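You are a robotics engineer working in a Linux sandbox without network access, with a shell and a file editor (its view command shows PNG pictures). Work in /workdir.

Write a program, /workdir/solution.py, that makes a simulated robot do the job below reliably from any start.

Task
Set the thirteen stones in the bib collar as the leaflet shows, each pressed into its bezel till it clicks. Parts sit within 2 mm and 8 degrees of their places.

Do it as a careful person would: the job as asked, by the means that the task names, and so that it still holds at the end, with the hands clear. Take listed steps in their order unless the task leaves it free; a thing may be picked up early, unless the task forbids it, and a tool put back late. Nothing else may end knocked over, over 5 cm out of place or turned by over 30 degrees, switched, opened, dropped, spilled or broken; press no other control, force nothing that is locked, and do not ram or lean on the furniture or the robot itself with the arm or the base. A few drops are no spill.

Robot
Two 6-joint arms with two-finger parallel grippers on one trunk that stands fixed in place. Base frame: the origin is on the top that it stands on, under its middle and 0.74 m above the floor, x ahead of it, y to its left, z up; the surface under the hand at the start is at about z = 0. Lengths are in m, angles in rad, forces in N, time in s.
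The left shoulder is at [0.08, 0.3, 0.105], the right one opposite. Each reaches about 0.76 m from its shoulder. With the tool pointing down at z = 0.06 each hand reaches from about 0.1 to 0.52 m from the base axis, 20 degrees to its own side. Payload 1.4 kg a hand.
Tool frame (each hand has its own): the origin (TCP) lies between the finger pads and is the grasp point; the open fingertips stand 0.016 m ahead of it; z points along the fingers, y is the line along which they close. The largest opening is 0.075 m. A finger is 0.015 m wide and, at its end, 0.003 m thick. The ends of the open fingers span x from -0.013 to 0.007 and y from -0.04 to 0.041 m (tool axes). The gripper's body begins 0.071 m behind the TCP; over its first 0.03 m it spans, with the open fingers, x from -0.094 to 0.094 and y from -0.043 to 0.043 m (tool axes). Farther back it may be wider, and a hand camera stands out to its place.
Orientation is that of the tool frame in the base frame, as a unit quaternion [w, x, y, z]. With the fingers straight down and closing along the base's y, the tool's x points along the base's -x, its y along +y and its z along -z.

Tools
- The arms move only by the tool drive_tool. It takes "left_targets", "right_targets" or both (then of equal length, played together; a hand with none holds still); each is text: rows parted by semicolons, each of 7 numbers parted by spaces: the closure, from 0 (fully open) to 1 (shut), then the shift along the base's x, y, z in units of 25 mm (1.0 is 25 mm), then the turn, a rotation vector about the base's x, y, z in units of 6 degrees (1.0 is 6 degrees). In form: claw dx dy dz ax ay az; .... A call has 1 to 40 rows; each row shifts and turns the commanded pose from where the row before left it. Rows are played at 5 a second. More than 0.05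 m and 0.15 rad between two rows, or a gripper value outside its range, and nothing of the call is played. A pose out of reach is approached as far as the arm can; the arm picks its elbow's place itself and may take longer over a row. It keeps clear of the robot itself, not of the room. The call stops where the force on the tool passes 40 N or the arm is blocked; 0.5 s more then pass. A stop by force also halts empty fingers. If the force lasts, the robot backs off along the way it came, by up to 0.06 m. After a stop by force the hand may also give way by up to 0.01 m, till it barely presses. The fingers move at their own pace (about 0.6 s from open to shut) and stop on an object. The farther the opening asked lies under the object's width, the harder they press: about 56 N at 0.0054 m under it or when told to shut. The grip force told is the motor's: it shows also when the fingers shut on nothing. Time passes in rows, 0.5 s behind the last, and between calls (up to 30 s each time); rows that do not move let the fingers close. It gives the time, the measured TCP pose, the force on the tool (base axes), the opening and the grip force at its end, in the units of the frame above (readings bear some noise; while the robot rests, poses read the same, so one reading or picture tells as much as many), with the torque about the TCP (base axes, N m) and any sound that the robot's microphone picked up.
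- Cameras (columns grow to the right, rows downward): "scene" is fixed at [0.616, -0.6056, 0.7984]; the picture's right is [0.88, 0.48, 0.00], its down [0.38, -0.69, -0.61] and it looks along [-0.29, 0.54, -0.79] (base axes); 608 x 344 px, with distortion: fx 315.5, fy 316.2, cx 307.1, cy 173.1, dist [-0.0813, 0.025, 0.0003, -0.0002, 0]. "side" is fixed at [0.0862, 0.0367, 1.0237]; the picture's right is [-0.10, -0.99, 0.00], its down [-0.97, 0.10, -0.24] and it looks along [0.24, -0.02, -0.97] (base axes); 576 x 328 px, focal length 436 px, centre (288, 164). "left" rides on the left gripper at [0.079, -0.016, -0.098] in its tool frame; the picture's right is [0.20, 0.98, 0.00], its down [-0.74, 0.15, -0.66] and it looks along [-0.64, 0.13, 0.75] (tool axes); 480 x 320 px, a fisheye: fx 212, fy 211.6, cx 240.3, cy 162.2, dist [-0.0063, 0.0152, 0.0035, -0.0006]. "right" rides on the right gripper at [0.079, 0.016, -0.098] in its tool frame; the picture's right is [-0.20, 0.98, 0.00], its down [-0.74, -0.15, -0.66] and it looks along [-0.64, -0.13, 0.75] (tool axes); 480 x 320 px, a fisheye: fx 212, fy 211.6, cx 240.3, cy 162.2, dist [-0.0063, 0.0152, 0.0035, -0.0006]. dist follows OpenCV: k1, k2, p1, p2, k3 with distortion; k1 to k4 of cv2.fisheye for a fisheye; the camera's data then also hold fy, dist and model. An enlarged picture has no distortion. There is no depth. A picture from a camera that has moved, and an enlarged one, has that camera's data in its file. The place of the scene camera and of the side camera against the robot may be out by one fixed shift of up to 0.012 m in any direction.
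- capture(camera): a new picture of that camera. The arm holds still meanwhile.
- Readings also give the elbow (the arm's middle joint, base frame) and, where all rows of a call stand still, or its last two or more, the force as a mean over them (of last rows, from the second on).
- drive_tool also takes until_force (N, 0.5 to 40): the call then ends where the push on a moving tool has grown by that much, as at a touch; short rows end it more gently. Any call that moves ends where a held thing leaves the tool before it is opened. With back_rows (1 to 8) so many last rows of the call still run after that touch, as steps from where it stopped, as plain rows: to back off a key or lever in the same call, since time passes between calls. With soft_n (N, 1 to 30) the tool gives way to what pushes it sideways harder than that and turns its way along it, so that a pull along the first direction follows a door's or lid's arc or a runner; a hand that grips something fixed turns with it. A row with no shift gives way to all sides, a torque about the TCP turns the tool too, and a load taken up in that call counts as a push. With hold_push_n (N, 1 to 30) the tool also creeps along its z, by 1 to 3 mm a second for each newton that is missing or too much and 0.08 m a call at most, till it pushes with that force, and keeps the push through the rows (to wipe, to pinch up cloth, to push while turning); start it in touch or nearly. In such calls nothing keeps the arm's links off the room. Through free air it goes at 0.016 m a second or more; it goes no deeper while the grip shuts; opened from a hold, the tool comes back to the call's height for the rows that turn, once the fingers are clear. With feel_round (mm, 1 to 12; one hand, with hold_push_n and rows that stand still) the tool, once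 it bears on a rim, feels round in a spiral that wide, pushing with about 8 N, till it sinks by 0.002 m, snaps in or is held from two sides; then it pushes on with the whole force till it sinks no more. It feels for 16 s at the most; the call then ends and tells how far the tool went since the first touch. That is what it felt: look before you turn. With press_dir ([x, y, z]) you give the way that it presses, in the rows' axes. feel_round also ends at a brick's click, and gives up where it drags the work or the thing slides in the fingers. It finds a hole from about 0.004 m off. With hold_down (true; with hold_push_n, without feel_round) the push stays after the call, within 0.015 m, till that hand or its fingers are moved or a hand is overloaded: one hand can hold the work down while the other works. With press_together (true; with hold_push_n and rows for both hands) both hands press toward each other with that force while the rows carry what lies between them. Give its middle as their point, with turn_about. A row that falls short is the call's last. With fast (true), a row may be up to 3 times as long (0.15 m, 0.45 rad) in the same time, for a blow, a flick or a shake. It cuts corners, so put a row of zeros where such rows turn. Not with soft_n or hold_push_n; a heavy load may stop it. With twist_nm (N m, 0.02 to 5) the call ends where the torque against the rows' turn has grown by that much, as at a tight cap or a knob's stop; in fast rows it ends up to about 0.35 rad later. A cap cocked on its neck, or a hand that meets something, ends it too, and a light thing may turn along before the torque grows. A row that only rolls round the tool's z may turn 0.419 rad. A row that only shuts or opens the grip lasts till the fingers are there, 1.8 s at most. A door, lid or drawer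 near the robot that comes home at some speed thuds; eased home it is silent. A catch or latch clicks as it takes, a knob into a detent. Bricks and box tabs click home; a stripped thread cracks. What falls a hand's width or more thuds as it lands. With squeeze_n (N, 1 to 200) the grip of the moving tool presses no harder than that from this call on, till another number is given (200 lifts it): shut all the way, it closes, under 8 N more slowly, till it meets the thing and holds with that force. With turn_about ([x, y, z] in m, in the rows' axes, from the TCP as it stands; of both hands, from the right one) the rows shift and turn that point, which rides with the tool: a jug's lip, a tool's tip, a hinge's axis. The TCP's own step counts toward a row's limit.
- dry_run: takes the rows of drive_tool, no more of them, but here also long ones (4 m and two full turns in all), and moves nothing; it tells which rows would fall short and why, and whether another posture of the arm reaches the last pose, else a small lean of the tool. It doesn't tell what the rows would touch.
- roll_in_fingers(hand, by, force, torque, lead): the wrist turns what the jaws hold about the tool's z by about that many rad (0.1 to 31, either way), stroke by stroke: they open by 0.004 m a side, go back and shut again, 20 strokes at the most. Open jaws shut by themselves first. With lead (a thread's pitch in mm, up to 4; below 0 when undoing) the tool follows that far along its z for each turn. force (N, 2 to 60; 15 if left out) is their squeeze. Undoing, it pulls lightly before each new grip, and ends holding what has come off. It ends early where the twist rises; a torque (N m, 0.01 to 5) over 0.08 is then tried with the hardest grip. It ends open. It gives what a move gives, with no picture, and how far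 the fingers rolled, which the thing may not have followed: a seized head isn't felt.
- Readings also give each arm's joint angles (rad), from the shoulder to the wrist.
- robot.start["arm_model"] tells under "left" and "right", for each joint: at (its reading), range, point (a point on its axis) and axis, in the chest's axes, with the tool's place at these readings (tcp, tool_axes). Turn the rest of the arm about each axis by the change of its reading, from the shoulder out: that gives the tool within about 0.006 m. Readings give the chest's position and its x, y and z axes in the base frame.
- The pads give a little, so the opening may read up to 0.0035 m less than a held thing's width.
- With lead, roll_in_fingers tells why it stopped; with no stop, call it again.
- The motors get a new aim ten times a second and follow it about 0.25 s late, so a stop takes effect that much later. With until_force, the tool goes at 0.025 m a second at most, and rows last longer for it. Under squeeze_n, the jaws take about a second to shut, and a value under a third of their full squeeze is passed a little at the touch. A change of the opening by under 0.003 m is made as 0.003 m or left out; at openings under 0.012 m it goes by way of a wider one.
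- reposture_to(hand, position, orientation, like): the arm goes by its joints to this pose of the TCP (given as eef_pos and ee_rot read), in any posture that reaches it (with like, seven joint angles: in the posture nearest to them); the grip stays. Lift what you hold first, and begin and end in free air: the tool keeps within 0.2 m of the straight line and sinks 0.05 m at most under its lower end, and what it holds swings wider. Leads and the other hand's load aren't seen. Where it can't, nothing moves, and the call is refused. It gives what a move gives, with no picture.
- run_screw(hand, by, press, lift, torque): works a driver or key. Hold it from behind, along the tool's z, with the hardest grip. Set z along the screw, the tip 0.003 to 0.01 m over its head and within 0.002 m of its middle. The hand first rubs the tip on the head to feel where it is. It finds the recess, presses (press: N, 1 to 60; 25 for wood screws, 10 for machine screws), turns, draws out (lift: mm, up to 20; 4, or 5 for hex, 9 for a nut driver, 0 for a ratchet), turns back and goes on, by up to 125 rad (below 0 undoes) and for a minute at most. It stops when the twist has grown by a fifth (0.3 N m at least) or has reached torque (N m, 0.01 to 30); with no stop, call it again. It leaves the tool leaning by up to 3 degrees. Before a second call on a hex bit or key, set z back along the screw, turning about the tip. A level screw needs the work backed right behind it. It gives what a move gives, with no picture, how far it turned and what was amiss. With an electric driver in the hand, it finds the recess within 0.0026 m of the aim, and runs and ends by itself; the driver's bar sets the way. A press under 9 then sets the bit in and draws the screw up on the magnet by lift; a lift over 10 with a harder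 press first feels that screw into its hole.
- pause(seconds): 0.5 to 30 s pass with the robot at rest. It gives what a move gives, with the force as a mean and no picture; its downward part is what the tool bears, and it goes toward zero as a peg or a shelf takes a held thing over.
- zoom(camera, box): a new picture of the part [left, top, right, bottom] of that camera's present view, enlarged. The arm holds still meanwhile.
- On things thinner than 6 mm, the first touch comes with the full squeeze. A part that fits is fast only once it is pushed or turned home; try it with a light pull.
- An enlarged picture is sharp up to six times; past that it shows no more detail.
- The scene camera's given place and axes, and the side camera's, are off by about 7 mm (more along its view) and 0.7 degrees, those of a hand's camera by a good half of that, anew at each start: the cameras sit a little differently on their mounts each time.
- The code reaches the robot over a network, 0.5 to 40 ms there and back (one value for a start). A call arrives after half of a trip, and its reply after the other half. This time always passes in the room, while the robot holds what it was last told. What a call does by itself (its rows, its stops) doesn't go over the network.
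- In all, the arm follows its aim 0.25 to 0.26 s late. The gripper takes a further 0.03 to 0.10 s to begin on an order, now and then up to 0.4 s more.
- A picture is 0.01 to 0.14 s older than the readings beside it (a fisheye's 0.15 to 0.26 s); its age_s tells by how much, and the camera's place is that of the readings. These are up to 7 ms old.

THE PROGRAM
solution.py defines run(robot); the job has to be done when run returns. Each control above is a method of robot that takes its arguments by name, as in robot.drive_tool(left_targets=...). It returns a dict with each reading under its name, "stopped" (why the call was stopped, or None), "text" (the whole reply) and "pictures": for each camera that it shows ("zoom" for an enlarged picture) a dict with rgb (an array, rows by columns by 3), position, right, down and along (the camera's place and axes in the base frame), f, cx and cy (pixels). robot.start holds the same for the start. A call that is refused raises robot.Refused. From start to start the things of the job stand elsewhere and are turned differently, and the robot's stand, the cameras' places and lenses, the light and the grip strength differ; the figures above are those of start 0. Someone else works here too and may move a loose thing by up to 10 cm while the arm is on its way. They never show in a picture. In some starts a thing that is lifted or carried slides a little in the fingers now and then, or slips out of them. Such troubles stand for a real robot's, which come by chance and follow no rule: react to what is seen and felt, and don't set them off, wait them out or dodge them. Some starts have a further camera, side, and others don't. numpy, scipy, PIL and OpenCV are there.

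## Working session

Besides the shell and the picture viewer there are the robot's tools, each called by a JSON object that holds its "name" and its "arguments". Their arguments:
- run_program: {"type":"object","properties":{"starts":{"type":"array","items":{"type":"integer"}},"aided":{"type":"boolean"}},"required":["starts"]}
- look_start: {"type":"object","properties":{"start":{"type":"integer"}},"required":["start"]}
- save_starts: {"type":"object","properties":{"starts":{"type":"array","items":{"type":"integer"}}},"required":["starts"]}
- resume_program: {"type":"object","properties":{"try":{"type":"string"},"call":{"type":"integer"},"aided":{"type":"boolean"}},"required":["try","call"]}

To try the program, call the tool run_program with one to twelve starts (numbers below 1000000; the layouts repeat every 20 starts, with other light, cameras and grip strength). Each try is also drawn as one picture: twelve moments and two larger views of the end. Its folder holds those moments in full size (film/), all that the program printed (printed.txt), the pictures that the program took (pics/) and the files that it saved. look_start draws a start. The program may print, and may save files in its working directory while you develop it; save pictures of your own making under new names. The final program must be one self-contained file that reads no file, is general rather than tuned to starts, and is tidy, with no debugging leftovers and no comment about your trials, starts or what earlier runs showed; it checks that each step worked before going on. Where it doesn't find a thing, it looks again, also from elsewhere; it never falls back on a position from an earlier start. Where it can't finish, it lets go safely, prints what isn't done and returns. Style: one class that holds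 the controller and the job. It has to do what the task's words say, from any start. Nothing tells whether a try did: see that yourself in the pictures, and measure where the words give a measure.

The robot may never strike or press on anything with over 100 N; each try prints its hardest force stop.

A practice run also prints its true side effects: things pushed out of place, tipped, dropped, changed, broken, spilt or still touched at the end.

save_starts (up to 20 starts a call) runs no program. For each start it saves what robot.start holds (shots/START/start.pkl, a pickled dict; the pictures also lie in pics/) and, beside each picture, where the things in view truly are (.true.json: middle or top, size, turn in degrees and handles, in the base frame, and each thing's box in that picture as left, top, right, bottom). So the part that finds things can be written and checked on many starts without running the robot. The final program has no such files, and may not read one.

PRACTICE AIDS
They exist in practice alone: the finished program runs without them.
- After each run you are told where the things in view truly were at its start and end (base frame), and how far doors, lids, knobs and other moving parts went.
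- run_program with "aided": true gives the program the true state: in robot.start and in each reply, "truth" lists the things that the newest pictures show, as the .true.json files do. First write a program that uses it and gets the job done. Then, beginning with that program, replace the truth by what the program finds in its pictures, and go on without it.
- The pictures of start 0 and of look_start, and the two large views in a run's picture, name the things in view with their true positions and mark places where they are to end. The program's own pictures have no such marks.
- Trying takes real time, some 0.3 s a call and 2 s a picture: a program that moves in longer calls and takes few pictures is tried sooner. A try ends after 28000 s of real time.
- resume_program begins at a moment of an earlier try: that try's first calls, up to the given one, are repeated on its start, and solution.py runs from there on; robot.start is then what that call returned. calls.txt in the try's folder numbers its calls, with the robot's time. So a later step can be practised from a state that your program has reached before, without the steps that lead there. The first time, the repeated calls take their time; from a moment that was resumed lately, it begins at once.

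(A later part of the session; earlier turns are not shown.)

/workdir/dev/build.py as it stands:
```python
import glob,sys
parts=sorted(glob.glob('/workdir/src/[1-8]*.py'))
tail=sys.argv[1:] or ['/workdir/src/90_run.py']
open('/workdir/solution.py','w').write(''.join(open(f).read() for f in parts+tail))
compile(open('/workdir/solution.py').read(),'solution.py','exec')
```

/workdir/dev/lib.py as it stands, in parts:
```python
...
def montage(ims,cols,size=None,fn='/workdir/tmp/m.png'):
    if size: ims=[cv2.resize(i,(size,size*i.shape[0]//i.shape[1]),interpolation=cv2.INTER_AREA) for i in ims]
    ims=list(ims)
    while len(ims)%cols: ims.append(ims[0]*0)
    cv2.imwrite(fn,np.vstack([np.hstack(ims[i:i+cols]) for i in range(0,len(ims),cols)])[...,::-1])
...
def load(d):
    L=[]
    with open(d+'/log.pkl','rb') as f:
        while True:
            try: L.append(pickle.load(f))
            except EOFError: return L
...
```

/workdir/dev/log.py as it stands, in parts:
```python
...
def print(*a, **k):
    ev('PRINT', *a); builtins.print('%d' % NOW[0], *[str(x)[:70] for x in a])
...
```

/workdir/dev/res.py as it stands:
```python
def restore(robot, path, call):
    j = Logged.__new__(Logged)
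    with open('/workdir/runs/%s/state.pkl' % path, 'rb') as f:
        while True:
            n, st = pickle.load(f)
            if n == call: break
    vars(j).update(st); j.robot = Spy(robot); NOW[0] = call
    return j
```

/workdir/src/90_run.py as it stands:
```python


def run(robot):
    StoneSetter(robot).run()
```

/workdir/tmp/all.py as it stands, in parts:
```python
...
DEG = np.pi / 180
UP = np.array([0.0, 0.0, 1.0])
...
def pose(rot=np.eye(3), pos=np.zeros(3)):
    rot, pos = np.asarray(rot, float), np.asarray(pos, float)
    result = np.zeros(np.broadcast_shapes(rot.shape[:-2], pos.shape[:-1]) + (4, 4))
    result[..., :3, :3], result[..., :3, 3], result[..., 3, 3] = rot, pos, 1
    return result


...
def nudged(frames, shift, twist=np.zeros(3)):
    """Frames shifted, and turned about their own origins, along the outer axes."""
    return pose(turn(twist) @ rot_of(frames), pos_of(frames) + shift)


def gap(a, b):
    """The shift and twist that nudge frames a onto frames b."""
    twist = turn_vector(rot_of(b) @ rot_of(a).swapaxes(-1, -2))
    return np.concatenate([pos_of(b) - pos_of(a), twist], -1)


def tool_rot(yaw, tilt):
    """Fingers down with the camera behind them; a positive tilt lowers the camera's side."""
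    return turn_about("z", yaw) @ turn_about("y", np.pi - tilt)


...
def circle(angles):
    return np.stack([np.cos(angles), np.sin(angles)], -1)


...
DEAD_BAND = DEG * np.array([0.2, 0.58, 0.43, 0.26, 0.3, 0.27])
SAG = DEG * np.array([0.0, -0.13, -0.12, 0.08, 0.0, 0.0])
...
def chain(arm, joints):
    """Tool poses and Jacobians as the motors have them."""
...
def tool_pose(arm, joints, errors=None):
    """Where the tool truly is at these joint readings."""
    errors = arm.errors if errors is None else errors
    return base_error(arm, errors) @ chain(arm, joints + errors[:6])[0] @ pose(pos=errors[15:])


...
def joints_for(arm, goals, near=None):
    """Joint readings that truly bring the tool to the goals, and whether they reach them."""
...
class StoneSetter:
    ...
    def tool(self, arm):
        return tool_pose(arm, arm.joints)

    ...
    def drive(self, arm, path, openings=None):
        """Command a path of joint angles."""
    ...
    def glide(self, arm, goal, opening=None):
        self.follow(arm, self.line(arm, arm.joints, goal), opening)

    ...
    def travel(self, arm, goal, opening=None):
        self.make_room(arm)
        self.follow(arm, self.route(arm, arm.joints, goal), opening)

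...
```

```bash
cd /workdir && cat > tmp/plot.py <<'E'
import numpy as np, cv2
def plot(series,w=420,h=300,title=''):
    im=np.full((h,w,3),255,np.uint8); X=np.hstack([s[0] for s in series]); Y=np.hstack([s[1] for s in series])
    f=lambda x,y:np.c_[20+(np.asarray(x)-X.min())/np.ptp(X)*(w-40),h-20-(np.asarray(y)-Y.min())/np.ptp(Y)*(h-40)].astype(np.int32)
    cv2.polylines(im,[f([X.min(),X.max()],[0,0])],False,(200,200,200)); cv2.polylines(im,[f([0,0],[Y.min(),Y.max()])],False,(200,200,200))
    for x,y,c,line in series:
        p=f(x,y)
        if line: cv2.polylines(im,[p],False,c,1,cv2.LINE_AA)
        for u in p: cv2.circle(im,tuple(int(a) for a in u),2,c,-1)
    cv2.putText(im,'%s x %.2f..%.2f y %.2f..%.2f'%(title,X.min(),X.max(),Y.min(),Y.max()),(3,12),0,.42,(0,0,0)); return im
E
cat > tmp/v1.py <<'E'
exec(open('/workdir/dev/lib.py').read()); exec(open('tmp/plot.py').read())
L=pickle.load(open('runs/016_start5/servo.pkl','rb')); q0=L[0]['q']; D=np.degrees
S=[e for e in L if e['kind'] in('start','stair')]; ims=[]
for k in range(6):
    C=[e for e in S if 'qc' in e]
    ims.append(plot([([D(e['aim']-q0)[k] for e in S],[D(e['q']-q0)[k] for e in S],(255,0,0),1),([D(e['aim']-q0)[k] for e in C],[D(e['qc']-q0)[k] for e in C],(0,0,255),0)],title='stair %d'%k))
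for k in range(6):
    ser=[]
    for kind,c in (('rand',(255,0,0)),('slow',(0,150,0))):
        P=[(D(b['aim']-a['q'])[k],D(b['q']-a['q'])[k]) for a,b in zip(L,L[1:]) if b['kind']==kind]; ser.append((*np.transpose(P),c,0))
    ims.append(plot(ser,title='move vs cmd-q %d'%k))
montage(ims,3)
print(np.std([gap(e['T'],e['Tc']) for e in S if 'Tc' in e],0)*([1e3]*3+[57.3]*3), D(np.std([e['q']-e['qc'] for e in S if 'Tc' in e],0)), D(np.std([e['raw']-e['qc'] for e in S if 'Tc' in e],0)))
E
python3 tmp/v1.py
```

```text
[0.123 0.136 0.128 0.051 0.038 0.052] [0.02  0.076 0.121 0.082 0.047 0.057] [0.038 0.045 0.068 0.04  0.032 0.027]
```

View /workdir/tmp/m.png

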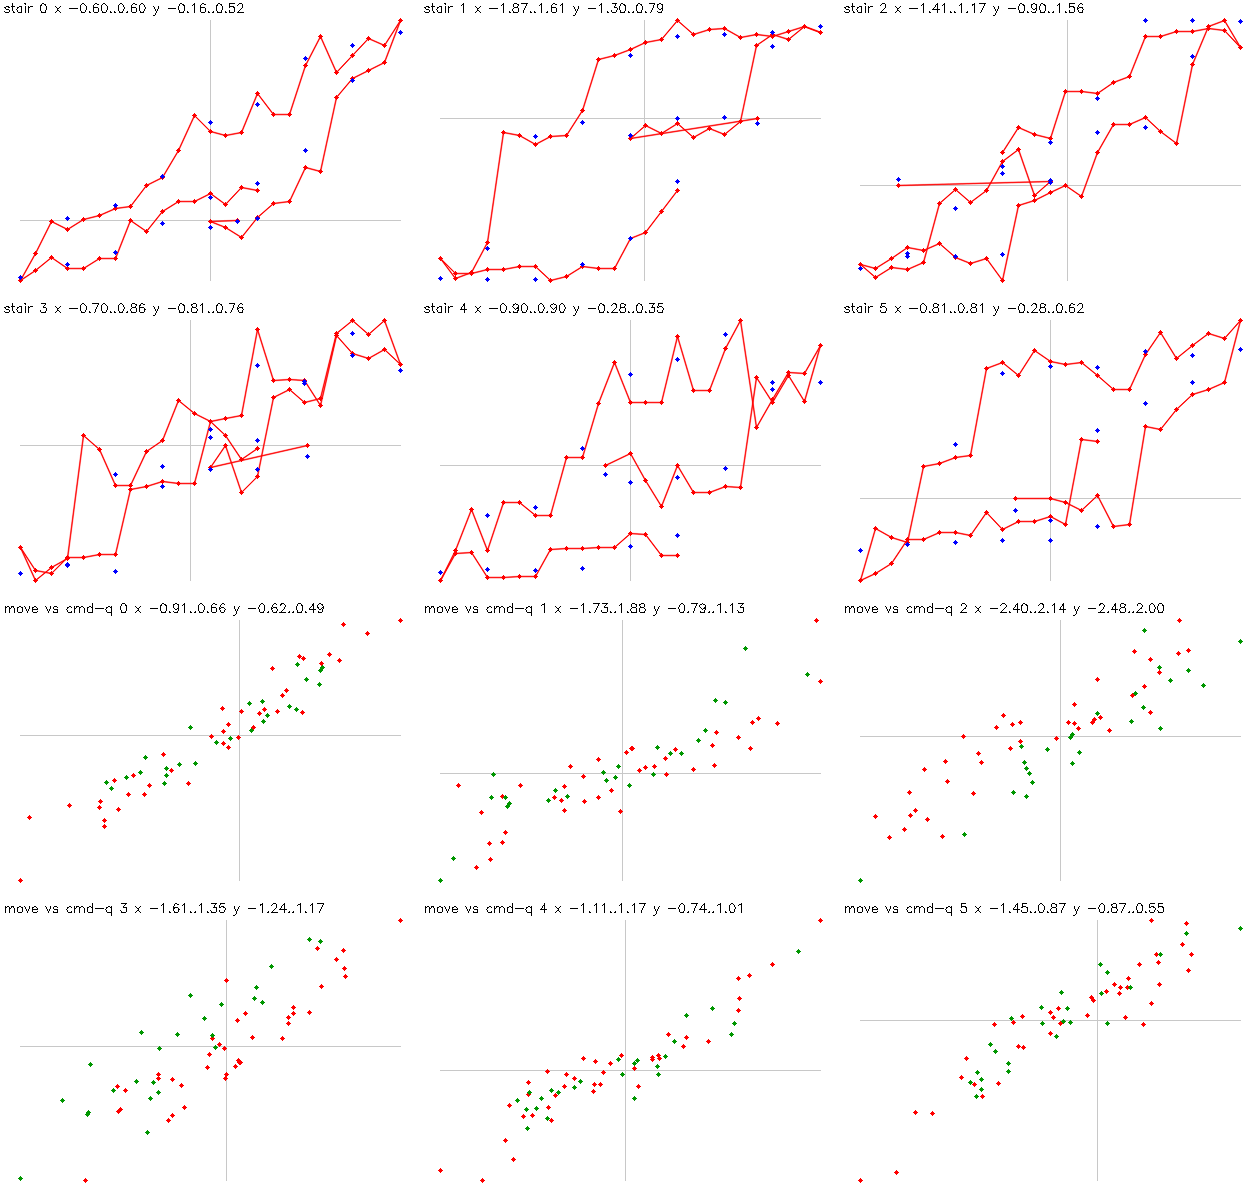

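```bash
cd /workdir && cat > dev/d4.py <<'E'
def run(robot):
    j = restore(robot, '015_start5', 114); arm = j.arms[0]; rng = np.random.default_rng(0); L = []
    RUN = DEG * np.array([0, 2.6, 0, 1.5, 1.5, 1.5]); F = [1, 3, 4]
    for k in range(36):
        if k % 6 == 0:
            P = np.array([rng.uniform(.28, .42), rng.uniform(0, .3), .06]); R = tool_rot(np.arctan2(P[1] - .3, P[0] - .06) + rng.uniform(-1.2, 1.2), 0)
            j.travel(arm, joints_for(arm, pose(R, P + .02 * UP))[0], .02)
        goal = pose(R, P + rng.normal(0, .003, 3)); j.glide(arm, nudged(goal, .018 * UP)); j.glide(arm, goal)
        M = [gap(j.tool(arm), goal)]; ways = np.array([0, 1, 0, 1, 1, 0.]); aim = arm.joints + SAG + DEAD_BAND * ways; lags = []
        for it in range(3):
            J = chain(arm, arm.joints)[1][:3, F]; aim[F] += np.linalg.solve(J, M[-1][:3]); back = aim - ways * RUN
            rows = [[back, back, aim, aim], [back, back, (aim + back) / 2, aim, aim], [back, aim, aim]][k % 3]
            j.drive(arm, np.array(rows)); M.append(gap(j.tool(arm), goal)); lags.append(aim - arm.joints - SAG)
        q = arm.joints.copy(); T = j.tool(arm); aim = q + SAG; j.drive(arm, np.array([aim])); aim = aim + [0, DEAD_BAND[1] + 1.8 * DEG, 0, 0, 0, 0]
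        j.drive(arm, np.array([(aim + arm.aim) / 2, aim, aim])); d = gap(tool_pose(arm, q + [0, 1.8 * DEG, 0, 0, 0, 0]), j.tool(arm))
        L.append((k % 3, np.array(M), np.array(lags), d, arm.joints - q))
    pickle.dump(L, open('servo.pkl', 'wb'))
E
python3 dev/build.py dev/log.py dev/res.py dev/d4.py
```

```text
(no output)
```

{"name": "resume_program", "arguments": {"try": "015_start5", "call": 114}}

```text
start 5: the program ran to its end; ended at 522 s after 259 calls; force stops 0; side effects: none; picture: runs/017_start5/film.png
truly, at the start (base frame, m): teal round stone middle [0.382, 0.19, 0.018], turned -158.0 degrees; teal round stone middle [0.475, 0.2, 0.018], turned 126.0 degrees; teal round stone middle [0.352, -0.168, 0.018], turned -69.0 degrees; teal round stone middle [0.29, 0.285, 0.018], turned -159.0 degrees; red round stone middle [0.347, -0.35, 0.018], turned -120.0 degrees; red round stone middle [0.5, -0.14, 0.018], turned -48.0 degrees; yellow round stone middle [0.345, 0.168, 0.018], turned -11.0 degrees; purple hexagon stone middle [0.198, -0.056, 0.006], turned -44.0 degrees; green drop stone middle [0.23, 0.23, 0.018], turned 116.0 degrees; white oval stone middle [0.355, 0.282, 0.018], turned -80.0 degrees; white oval stone middle [0.184, 0.185, 0.006], turned -116.0 degrees; blue square stone middle [0.425, -0.284, 0.018], turned 177.0 degrees; blue square stone middle [0.27, -0.188, 0.018], turned 32.0 degrees; beige project board middle [0.365, -0.02, 0.009], turned -90.0 degrees; bib collar middle [0.378, -0.02, 0.015], turned -90.0 degrees; leaflet middle [0.633, 0.001, 0.133], turned -90.0 degrees
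truly, at the end (base frame, m): teal round stone middle [0.382, 0.19, 0.018], turned -158.0 degrees; teal round stone middle [0.475, 0.2, 0.018], turned 126.0 degrees; teal round stone middle [0.352, -0.168, 0.018], turned -69.0 degrees; teal round stone middle [0.29, 0.285, 0.018], turned -159.0 degrees; red round stone middle [0.347, -0.35, 0.018], turned -120.0 degrees; red round stone middle [0.5, -0.14, 0.018], turned -48.0 degrees; yellow round stone middle [0.345, 0.168, 0.018], turned -11.0 degrees; purple hexagon stone middle [0.198, -0.056, 0.006], turned -44.0 degrees; green drop stone middle [0.23, 0.23, 0.018], turned 116.0 degrees; white oval stone middle [0.355, 0.282, 0.018], turned -80.0 degrees; white oval stone middle [0.184, 0.185, 0.006], turned -116.0 degrees; blue square stone middle [0.425, -0.284, 0.018], turned 177.0 degrees; blue square stone middle [0.27, -0.188, 0.018], turned 32.0 degrees; beige project board middle [0.365, -0.02, 0.009], turned -90.0 degrees; bib collar middle [0.378, -0.02, 0.015], turned -90.0 degrees; leaflet middle [0.633, 0.001, 0.133], turned -90.0 degrees
```

```bash
cd /workdir && cat > tmp/v2.py <<'E'
import pickle,numpy as np,glob
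np.set_printoptions(precision=2,suppress=True,linewidth=200)
L=pickle.load(open(sorted(glob.glob('runs/*/servo.pkl'))[-1],'rb'))
for v in range(3):
    M=np.array([l[1] for l in L if l[0]==v])*1e3; G=np.degrees([l[2] for l in L if l[0]==v])
    print(v,'xy rms',np.sqrt((M[...,:2]**2).sum(-1).mean(0)),'max',np.hypot(M[...,0],M[...,1]).max(0),'z rms',np.sqrt((M[...,2]**2).mean(0)),'max',np.abs(M[...,2]).max(0)); print('  lag mean',G.mean((0,1)),'sd',G.std((0,1)),'within',G.std(1).mean(0))
d=np.array([l[3] for l in L])*1e3; print('swing',d.mean(0)[:3],d.std(0)[:3],np.degrees(np.mean([l[4] for l in L],0)),np.degrees(np.std([l[4] for l in L],0)))
E
python3 tmp/v2.py
```

```text
0 xy rms [1.94 1.91 1.37 1.3 ] max [3.21 3.34 2.3  2.11] z rms [0.97 2.62 1.43 1.51] max [1.92 4.92 2.77 2.67]
  lag mean [ 0.05  1.03 -0.21 -0.    0.29  0.  ] sd [0.08 0.32 0.3  0.25 0.13 0.09] within [0.05 0.16 0.09 0.16 0.08 0.05]
1 xy rms [1.3  1.73 0.99 1.27] max [1.8  3.16 1.74 2.65] z rms [1.61 2.47 1.24 1.03] max [2.94 3.94 2.82 1.89]
  lag mean [ 0.02  0.97 -0.16  0.06  0.3   0.  ] sd [0.09 0.21 0.26 0.28 0.14 0.09] within [0.04 0.14 0.13 0.13 0.08 0.05]
2 xy rms [1.67 2.05 1.21 1.32] max [2.49 3.45 2.55 2.35] z rms [1.28 2.09 1.11 1.07] max [2.26 3.02 1.77 1.93]
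  lag mean [ 0.06  0.94 -0.13 -0.07  0.28  0.01] sd [0.1  0.19 0.31 0.3  0.12 0.09] within [0.04 0.11 0.13 0.17 0.06 0.04]
swing [-0.98  0.4   1.25] [0.68 0.54 1.01] [ 0.    1.45  0.24  0.06 -0.02  0.02] [0.07 0.22 0.17 0.19 0.07 0.07]
```

```bash
cd /workdir && wc -l src/* dev/* && ls runs | tail -20
```

```text
   120 src/10_head.py
    76 src/20_parts.py
   179 src/25_arm.py
   136 src/30_pics.py
   112 src/40_collar.py
   207 src/45_stone.py
    55 src/50_grasp.py
   247 src/60_motion.py
   106 src/65_look.py
   100 src/70_find.py
    92 src/75_plan.py
   191 src/80_job.py
     4 src/90_run.py
    96 dev/base.py
     5 dev/build.py
    24 dev/d1.py
    35 dev/d2.py
    17 dev/d4.py
    25 dev/e1.py
    23 dev/e2.py
    29 dev/e3.py
    37 dev/e4.py
    58 dev/e5.py
    14 dev/e6.py
    25 dev/e7.py
    32 dev/e8.py
     4 dev/ed.py
    25 dev/lib.py
    89 dev/log.py
     8 dev/res.py
  2171 total
012_start1
012_start9
013_start0
013_start19
013_start4
013_start6
014_start1
014_start10
014_start11
014_start13
014_start14
014_start16
014_start2
014_start3
014_start4
014_start6
015_start1
015_start5
016_start5
017_start5
```

```bash
cd /workdir && cat src/10_head.py src/20_parts.py src/25_arm.py
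```

```text
"""Set the thirteen stones in the bib collar, in the order of the leaflet.

Both arms are first calibrated by their hand cameras, on their own fingertips and on the collar's
bezels. Each stone is then measured by its outline, turned face up or handed on if need be, brought
over its bezel by sight and pressed until the microphone hears it snap.
"""
import itertools
import re
from types import SimpleNamespace as Record

import cv2
import numpy as np
from numpy.linalg import inv, norm
from scipy.optimize import least_squares
from scipy.spatial.transform import Rotation

MM = 0.001
DEG = np.pi / 180
UP = np.array([0.0, 0.0, 1.0])
LEVEL = np.array([1.0, 1.0, 0.0])


# ---------------------------------------------------------------- geometry

def turn(vectors):
    vectors = np.asarray(vectors, float)
    return Rotation.from_rotvec(vectors.reshape(-1, 3)).as_matrix().reshape(vectors.shape + (3,))


def turn_about(axis, angles):
    return turn(np.multiply.outer(angles, np.eye(3)["xyz".index(axis)]))


def turn_vector(rots):
    return Rotation.from_matrix(rots.reshape(-1, 3, 3)).as_rotvec().reshape(rots.shape[:-1])


def pose(rot=np.eye(3), pos=np.zeros(3)):
    rot, pos = np.asarray(rot, float), np.asarray(pos, float)
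    result = np.zeros(np.broadcast_shapes(rot.shape[:-2], pos.shape[:-1]) + (4, 4))
    result[..., :3, :3], result[..., :3, 3], result[..., 3, 3] = rot, pos, 1
    return result


def rot_of(frames):
    return frames[..., :3, :3]


def pos_of(frames):
    return frames[..., :3, 3]


def yaw_of(frames):
    return np.arctan2(frames[..., 1, 0], frames[..., 0, 0])


def tilt_of(frames):
    return np.arccos(np.clip(frames[..., 2, 2], -1, 1))


def placed(frames, points):
    return points @ rot_of(frames).swapaxes(-1, -2) + frames[..., None, :3, 3]


def nudged(frames, shift, twist=np.zeros(3)):
    """Frames shifted, and turned about their own origins, along the outer axes."""
    return pose(turn(twist) @ rot_of(frames), pos_of(frames) + shift)


def gap(a, b):
    """The shift and twist that nudge frames a onto frames b."""
    twist = turn_vector(rot_of(b) @ rot_of(a).swapaxes(-1, -2))
    return np.concatenate([pos_of(b) - pos_of(a), twist], -1)


def tool_rot(yaw, tilt):
    """Fingers down with the camera behind them; a positive tilt lowers the camera's side."""
    return turn_about("z", yaw) @ turn_about("y", np.pi - tilt)


def unit(v):
    return v / (norm(v, axis=-1, keepdims=True) + 1e-12)


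def circle(angles):
    return np.stack([np.cos(angles), np.sin(angles)], -1)


def lifted(points, z):
    return np.c_[points, np.broadcast_to(z, len(points))]


def eased(count):
    return 0.5 - 0.5 * np.cos(np.arange(1, count + 1) * np.pi / count)


def combinations(*values):
    return [grid.ravel() for grid in np.meshgrid(*values, indexing="ij")]


def along_outline(corners, count):
    """Evenly spread points on an anticlockwise polygon and its outward normals there.

    Columns after the first two are carried along."""
    edges = np.roll(corners, -1, 0) - corners
    lengths = norm(edges[:, :2], axis=1) + 1e-12
    ends = np.cumsum(lengths)
    at = (np.arange(count) + 0.5) * ends[-1] / count
    i = np.searchsorted(ends, at)
    ways = edges[i] / lengths[i, None]
    return corners[i] + edges[i] - ways * (ends[i] - at)[:, None], np.c_[ways[:, 1], -ways[:, 0]]


def grown(corners, by):
    """An anticlockwise polygon with every side moved outward."""
    ways = unit(np.roll(corners, -1, 0) - corners)
    after = np.c_[ways[:, 1], -ways[:, 0]]
    before = np.roll(after, 1, 0)
    return corners + by * (before + after) / (1 + (before * after).sum(1))[:, None]


# ---------------------------------------------------------------- the parts
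# Collar frame: origin on the table under the middle of the neck ring, x from the bib to the ring.

MAT_Z = 12 * MM
BEZEL_Z = 19 * MM
BEZEL_WALL = 2.1 * MM
STONE_HEIGHT = 12 * MM
SEATED_Z = 21 * MM

OUTLINES = {
    "round": 8 * MM * circle(np.arange(32) * np.pi / 16),
    "oval": MM * circle(np.arange(32) * np.pi / 16) * [11.5, 8.0],
    "square": MM * np.array([(8, -5.7), (8, 5.7), (5.7, 8), (-5.7, 8),
                             (-8, 5.7), (-8, -5.7), (-5.7, -8), (5.7, -8)]),
    "hexagon": 11.2 * MM * circle((30 + 60 * np.arange(6)) * DEG),
    "drop": MM * np.vstack([[(17.6, -1.2), (17.6, 1.2)], 10.5 * circle(np.linspace(57, 303, 23) * DEG)]),
}
SYMMETRY = {"round": 24, "oval": 2, "square": 4, "hexagon": 6, "drop": 1}
RADII = {shape: norm(outline, axis=1).max() for shape, outline in OUTLINES.items()}

# Log-colour of the stones and of mat and table: (red against blue, green against both).
COLOURS = {"red": (0.96, -0.45), "yellow": (1.15, 0.43), "green": (-0.33, 0.72), "teal": (-0.7, 0.45),
           "blue": (-0.82, -0.05), "purple": (-0.13, -0.66), "white": (0.04, 0.005)}
BACKGROUND = np.array([0.27, 0.035])


def stone_body(shape):
    """A stone's corners about its middle: foot, wall, and a flat-topped crown or a dome."""
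    faceted = shape in ("square", "hexagon")
    outline = grown(OUTLINES[shape], -0.22 * MM * (shape in ("round", "drop")))
    inset, chamfer = (1.3, 0.9) if faceted else (0.55, 0.55)
    crown = [(1.0, 0.56)] if faceted else circle(DEG * np.array([22, 45, 68, 87]))[:, ::-1]**0.9
    rings = [lifted(grown(outline, -inset * MM), -6 * MM), lifted(outline, (chamfer - 6) * MM)]
    return np.vstack(rings + [lifted(outline * scale, (2 + 4 * rise) * MM) for rise, scale in [(0, 1), *crown]])


BODIES = {shape: stone_body(shape) for shape in OUTLINES}


def rest_height(shape, frames):
    """How high a stone's middle stands above its lowest point."""
    return -(frames[..., 2, :3] @ BODIES[shape].T).min(-1)


def bezel(shape, colour, radius, angle):
    at = radius * MM * np.array([-np.cos(angle * DEG), np.sin(angle * DEG)])
    return Record(shape=shape, colour=colour, at=at, rim=grown(OUTLINES[shape], BEZEL_WALL) + at)


LEAFLET_STEPS = [
    [bezel("round", "teal", 82, a) for a in (-66, -22, 22, 66)],
    [bezel("round", "yellow", 82, 0)] + [bezel("round", "red", 82, a) for a in (-44, 44)],
    [bezel("square", "blue", 113, a) for a in (-34, 34)],
    [bezel("oval", "white", 116, a) for a in (-17, 17)],
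    [bezel("drop", "green", 149.4, 0), bezel("hexagon", "purple", 112, 0)],
]
BEZELS = [b for step in LEAFLET_STEPS for b in step]
for _number, _bezel in enumerate(BEZELS):
    _bezel.number = _number
SHAPES = {b.colour: b.shape for b in BEZELS}
BIB_SIDE = MM * np.array([(-14, 70), (-31, 89), (-57, 87.5), (-100, 83), (-163, 12), (-169, 0)])
BIB = np.vstack([BIB_SIDE, BIB_SIDE[-2::-1] * [1, -1], 65.5 * MM * circle(np.linspace(258, 102, 15) * DEG)])

NECK_RADIUS = 68 * MM
BIB_MIDDLE = np.array([-0.1, 0.0, BEZEL_Z])

# Board frame: origin on the table under its middle, x toward the leaflet, which leans back before a wall.
BOARD = np.array([0.15, 0.34])
BOARD_UNDER_COLLAR = pose(pos=[-0.0605, 0, 0])
LEAFLET_FOOT = 0.16
LEAFLET_SLOPE = 1.7
LEAFLET_TOP = 0.275
LEAFLET_REACH = 0.28
BACK_WALL = 0.35


# ---------------------------------------------------------------- the arms

FULL_OPENING = 75 * MM
TIP_Z = 17.3 * MM
STIFFNESS = np.array([80.0, 80.0, 80.0, 10.0, 10.0, 10.0])
DEAD_BAND = DEG * np.array([0.2, 0.58, 0.43, 0.26, 0.3, 0.27])
SAG = DEG * np.array([0.0, -0.13, -0.12, 0.08, 0.0, 0.0])
CALIBRATION_SPREAD = np.r_[DEG * np.array([0.5, 1.0, 1.0, 4.0, 2.5, 3.0]), [0.03] * 3,
                           DEG * np.array([0.5, 0.8, 3.0]), [0.3 * DEG] * 3, [3 * MM] * 3]


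def read_pose(reply, side):
    w, x, y, z = reply[side + "_ee_rot"]
    return pose(Rotation.from_quat([x, y, z, w]).as_matrix(), reply[side + "_eef_pos"])


def new_arm(start, side):
    """An arm's chain of joints, its camera, and room for their calibration."""
    model = start["arm_model"][side]
    used = norm(model["axis"], axis=1) > 0.5
    chest = pose(np.transpose(start["chest axes"]), start["chest position"])
    tool = pose(Rotation.from_matrix(np.transpose(model["tool_axes"])).as_matrix(), model["tcp"])
    lens = as_view(start["pictures"][side])
    mount = inv(read_pose(start, side)) @ lens.pose
    points = placed(chest, np.array(model["point"])[used])
    return Record(side=side, inward=-np.sign(points[0, 1]), used=used, points=points,
                  axes=unit(np.array(model["axis"])[used] @ rot_of(chest).T), tool=chest @ tool,
                  start=np.array(model["at"])[used], limits=np.array(model["range"])[used],
                  lens=lens, told_mount=mount, mount=mount, errors=np.zeros(18), sightings=[],
                  bias=np.zeros(3), pairs=[], command=None, aim=None, in_step=False,
                  opening=FULL_OPENING, held=None, shunned=[])


def learn_bias(arm, camera):
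    """The told tool position is off by a fixed shift and the told camera is not: tell the two apart."""
    arm.pairs.append((rot_of(arm.reading), pos_of(camera) - pos_of(arm.reading) - arm.bias))
    matrix = np.vstack([np.c_[rot, -np.eye(3)] for rot, _ in arm.pairs] + [0.15 * np.eye(6)[3:]])
    solution = np.linalg.lstsq(matrix, np.hstack([shift for _, shift in arm.pairs] + [np.zeros(3)]), rcond=None)[0]
    arm.told_mount, arm.bias = pose(rot_of(arm.told_mount), solution[:3]), solution[3:]
    arm.reading = camera @ inv(arm.told_mount)


def chain(arm, joints):
    """Tool poses and Jacobians as the motors have them."""
    rots = turn(arm.axes * (joints - arm.start)[..., None])
    links = pose(rots, arm.points - (rots @ arm.points[..., None])[..., 0])
    frame, frames = np.eye(4), []
    for i in range(6):
        frame = frame @ links[..., i, :, :]
        frames.append(frame)
    frames = np.stack(frames, -3)
    tool = frame @ arm.tool
    axes = (rot_of(frames) @ arm.axes[..., None])[..., 0]
    levers = pos_of(tool)[..., None, :] - placed(frames, arm.points[:, None])[..., 0, :]
    return tool, np.concatenate([np.cross(axes, levers), axes], -1).swapaxes(-1, -2)


def base_error(arm, errors):
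    rot = turn(errors[9:12])
    return pose(rot, arm.points[0] - rot @ arm.points[0] + errors[6:9])


def tool_pose(arm, joints, errors=None):
    """Where the tool truly is at these joint readings."""
    errors = arm.errors if errors is None else errors
    return base_error(arm, errors) @ chain(arm, joints + errors[:6])[0] @ pose(pos=errors[15:])


def camera_mount(arm, errors=None):
    """The camera's true pose on the tool; a turn of the mount leaves the fingertips where they are seen."""
    twist = turn((arm.errors if errors is None else errors)[12:15])
    return pose(twist, TIP_Z * (UP - twist @ UP)) @ arm.mount


def solve_chain(arm, goals, joints, low, high, rounds=14):
    """Joint angles for the goals; at a joint's end the place is kept and the tool leans."""
    weights = np.array([1, 1, 1, 0.03, 0.03, 0.03])
    for _ in range(rounds):
        tool, jacobian = chain(arm, joints)
        miss, jacobian = (gap(tool, goals) * weights)[..., None], jacobian * weights[:, None]
        for _ in range(2):
            back = jacobian.swapaxes(-1, -2)
            step = np.linalg.solve(back @ jacobian + 1e-6 * np.eye(6), back @ miss)[..., 0]
            stuck = ((joints <= low) & (step < 0)) | ((joints >= high) & (step > 0))
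            jacobian = jacobian * ~stuck[..., None, :]
        joints = np.clip(joints + step * 0.5 / np.maximum(0.5, np.abs(step).max(-1, keepdims=True)), low, high)
    return joints


def joints_read(arm, told, near):
    return solve_chain(arm, told, near, -np.inf, np.inf, 4)


def joints_for(arm, goals, near=None):
    """Joint readings that truly bring the tool to the goals, and whether they reach them."""
    offsets = arm.errors[:6]
    low = arm.limits[:, 0] + np.maximum(offsets, 0) + 2.5 * DEG
    high = arm.limits[:, 1] + np.minimum(offsets, 0) - 2.5 * DEG
    if near is None:
        outward = pos_of(goals) - arm.points[0]
        bearing = np.arctan2(outward[..., 1], outward[..., 0])
        roll = (np.arctan2(-goals[..., 0, 1], goals[..., 1, 1]) - bearing + np.pi) % (2 * np.pi) - np.pi
        near = (arm.start + np.multiply.outer(bearing * arm.axes[0, 2] - arm.start[0], np.eye(6)[0])
                + np.multiply.outer(roll * np.sign(arm.axes[5, 2]) - arm.start[5], np.eye(6)[5]))
    ends = inv(base_error(arm, arm.errors)) @ goals @ pose(pos=-arm.errors[15:])
    joints = solve_chain(arm, ends, np.clip(near, low, high), low, high)
    miss = gap(tool_pose(arm, joints - offsets), goals)
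    return joints - offsets, (norm(miss[..., :3], axis=-1) < 0.5 * MM) & (norm(miss[..., 3:], axis=-1) < 0.7 * DEG)


def upright_posture(arm, bearing, radius, height):
    """Joint readings with the fingers straight down, at a bearing toward the other arm's side."""
    place = np.r_[arm.points[0, :2] + radius * circle(bearing * arm.inward), height]
    return joints_for(arm, pose(tool_rot(bearing * arm.inward, 0.0), place))[0]


def calibrate(arm):
    """Fit the joints' zeros, the base's place and the hand's seat to sightings of the collar.

    Gives each sighting's misfit in millimetres."""
    joints, cameras = map(np.array, zip(*arm.sightings))
    tools = cameras @ inv(arm.mount)

    def misses(errors):
        seen = tool_pose(arm, joints, errors) @ camera_mount(arm, errors) @ inv(arm.mount)
        return gap(seen, tools) / ([0.7 * MM, 0.7 * MM, 0.5 * MM] + [0.17 * DEG] * 3)

    def misfit(errors):
        miss = misses(errors).ravel()
        return np.r_[miss / (1 + (miss / 3)**2)**0.25, errors / CALIBRATION_SPREAD]
    arm.errors = least_squares(misfit, arm.errors, x_scale=CALIBRATION_SPREAD).x
    return 0.7 * norm(misses(arm.errors)[:, :3], axis=1)


def finger(z_top):
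    """Corners of a finger's end up to a height, with y measured outward from its pad."""
    thickness = np.interp(z_top, [-7, 16], [6.2, 2.6])
    back = np.interp(z_top, [-7, 16], [-26, -5])
    return MM * np.array([(x, y, z) for z, t, xs in ((16, 2.6, (6, -5)), (z_top, thickness, (6.3, back)))
                          for x in xs for y in (0, t)])


def both_fingers(points, opening):
    return [(points + [0, opening / 2, 0]) * [1, side, 1] for side in (1, -1)]


def hand_underside(width, play):
    """Points under the hand, its fingers taking up the room from a width to some play on either side."""
    levels = [TIP_Z / MM, 15, 12, 9, 6, 2, -2, -8, -15, -23, -30, -37, -39.5, -42, -44]
    z, across, out = combinations(levels, [0, 0.5, 1], [0, 0.5, 1])
    back = np.interp(z, [-44, -37, -23, 16], [-100, -70, -42, -5])
    thickness = np.interp(z, [-44, -7, 16], [22, 6.2, 2.6]) + play / MM
    fingers = MM * np.c_[6 + (back - 6) * across, thickness * out, np.where(z < -20, z + 3, z)]
    rail = np.transpose(combinations([-105, -45, 15], np.linspace(-55, 55, 7), [-59]))
    camera = [(x, y, z) for x, z in ((87, -90), (98, -107)) for y in np.linspace(-35, 35, 8)]
    return np.vstack(both_fingers(fingers, width) + [MM * rail, MM * np.array(camera)])


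def hand_corners(opening):
    """A few points that outline the underside of the hand."""
    finger_line = MM * np.array([(6, 3, 17.3), (-5, 3, 17.3), (-42, 12, -23), (-70, 20, -37), (-100, 22, -44)])
    body = [(x, y, z) for x, z, half in ((15, -62, 55), (-45, -62, 55), (-105, -62, 55), (-110, -130, 30),
                                         (85, -92, 30), (96, -109, 30)) for y in (-half, half)]
    return np.vstack(both_fingers(finger_line, opening) + [TIP_Z * UP, MM * np.array(body)])


def cramped(arm, tools, joints):
    """Where the hand would come too near the arm's own column, its upper arm or the robot's mast."""
    points = placed(tools, hand_corners(FULL_OPENING))[..., :2]
    nearest = np.minimum(norm(points - arm.points[0, :2], axis=-1), norm(points, axis=-1)).min(-1)
    return (nearest < 0.055) | (joints[..., 1] < -55 * DEG)


def strain(arm, places):
    """How awkward places are for an arm with its fingers straight down."""
    distances = norm(places[..., :2] - arm.points[0, :2], axis=-1)
    return np.interp(distances, [0.1, 0.2, 0.3, 0.42, 0.46, 0.5, 1.0], [2, 0.2, 0, 0.1, 0.6, 2, 7])
```

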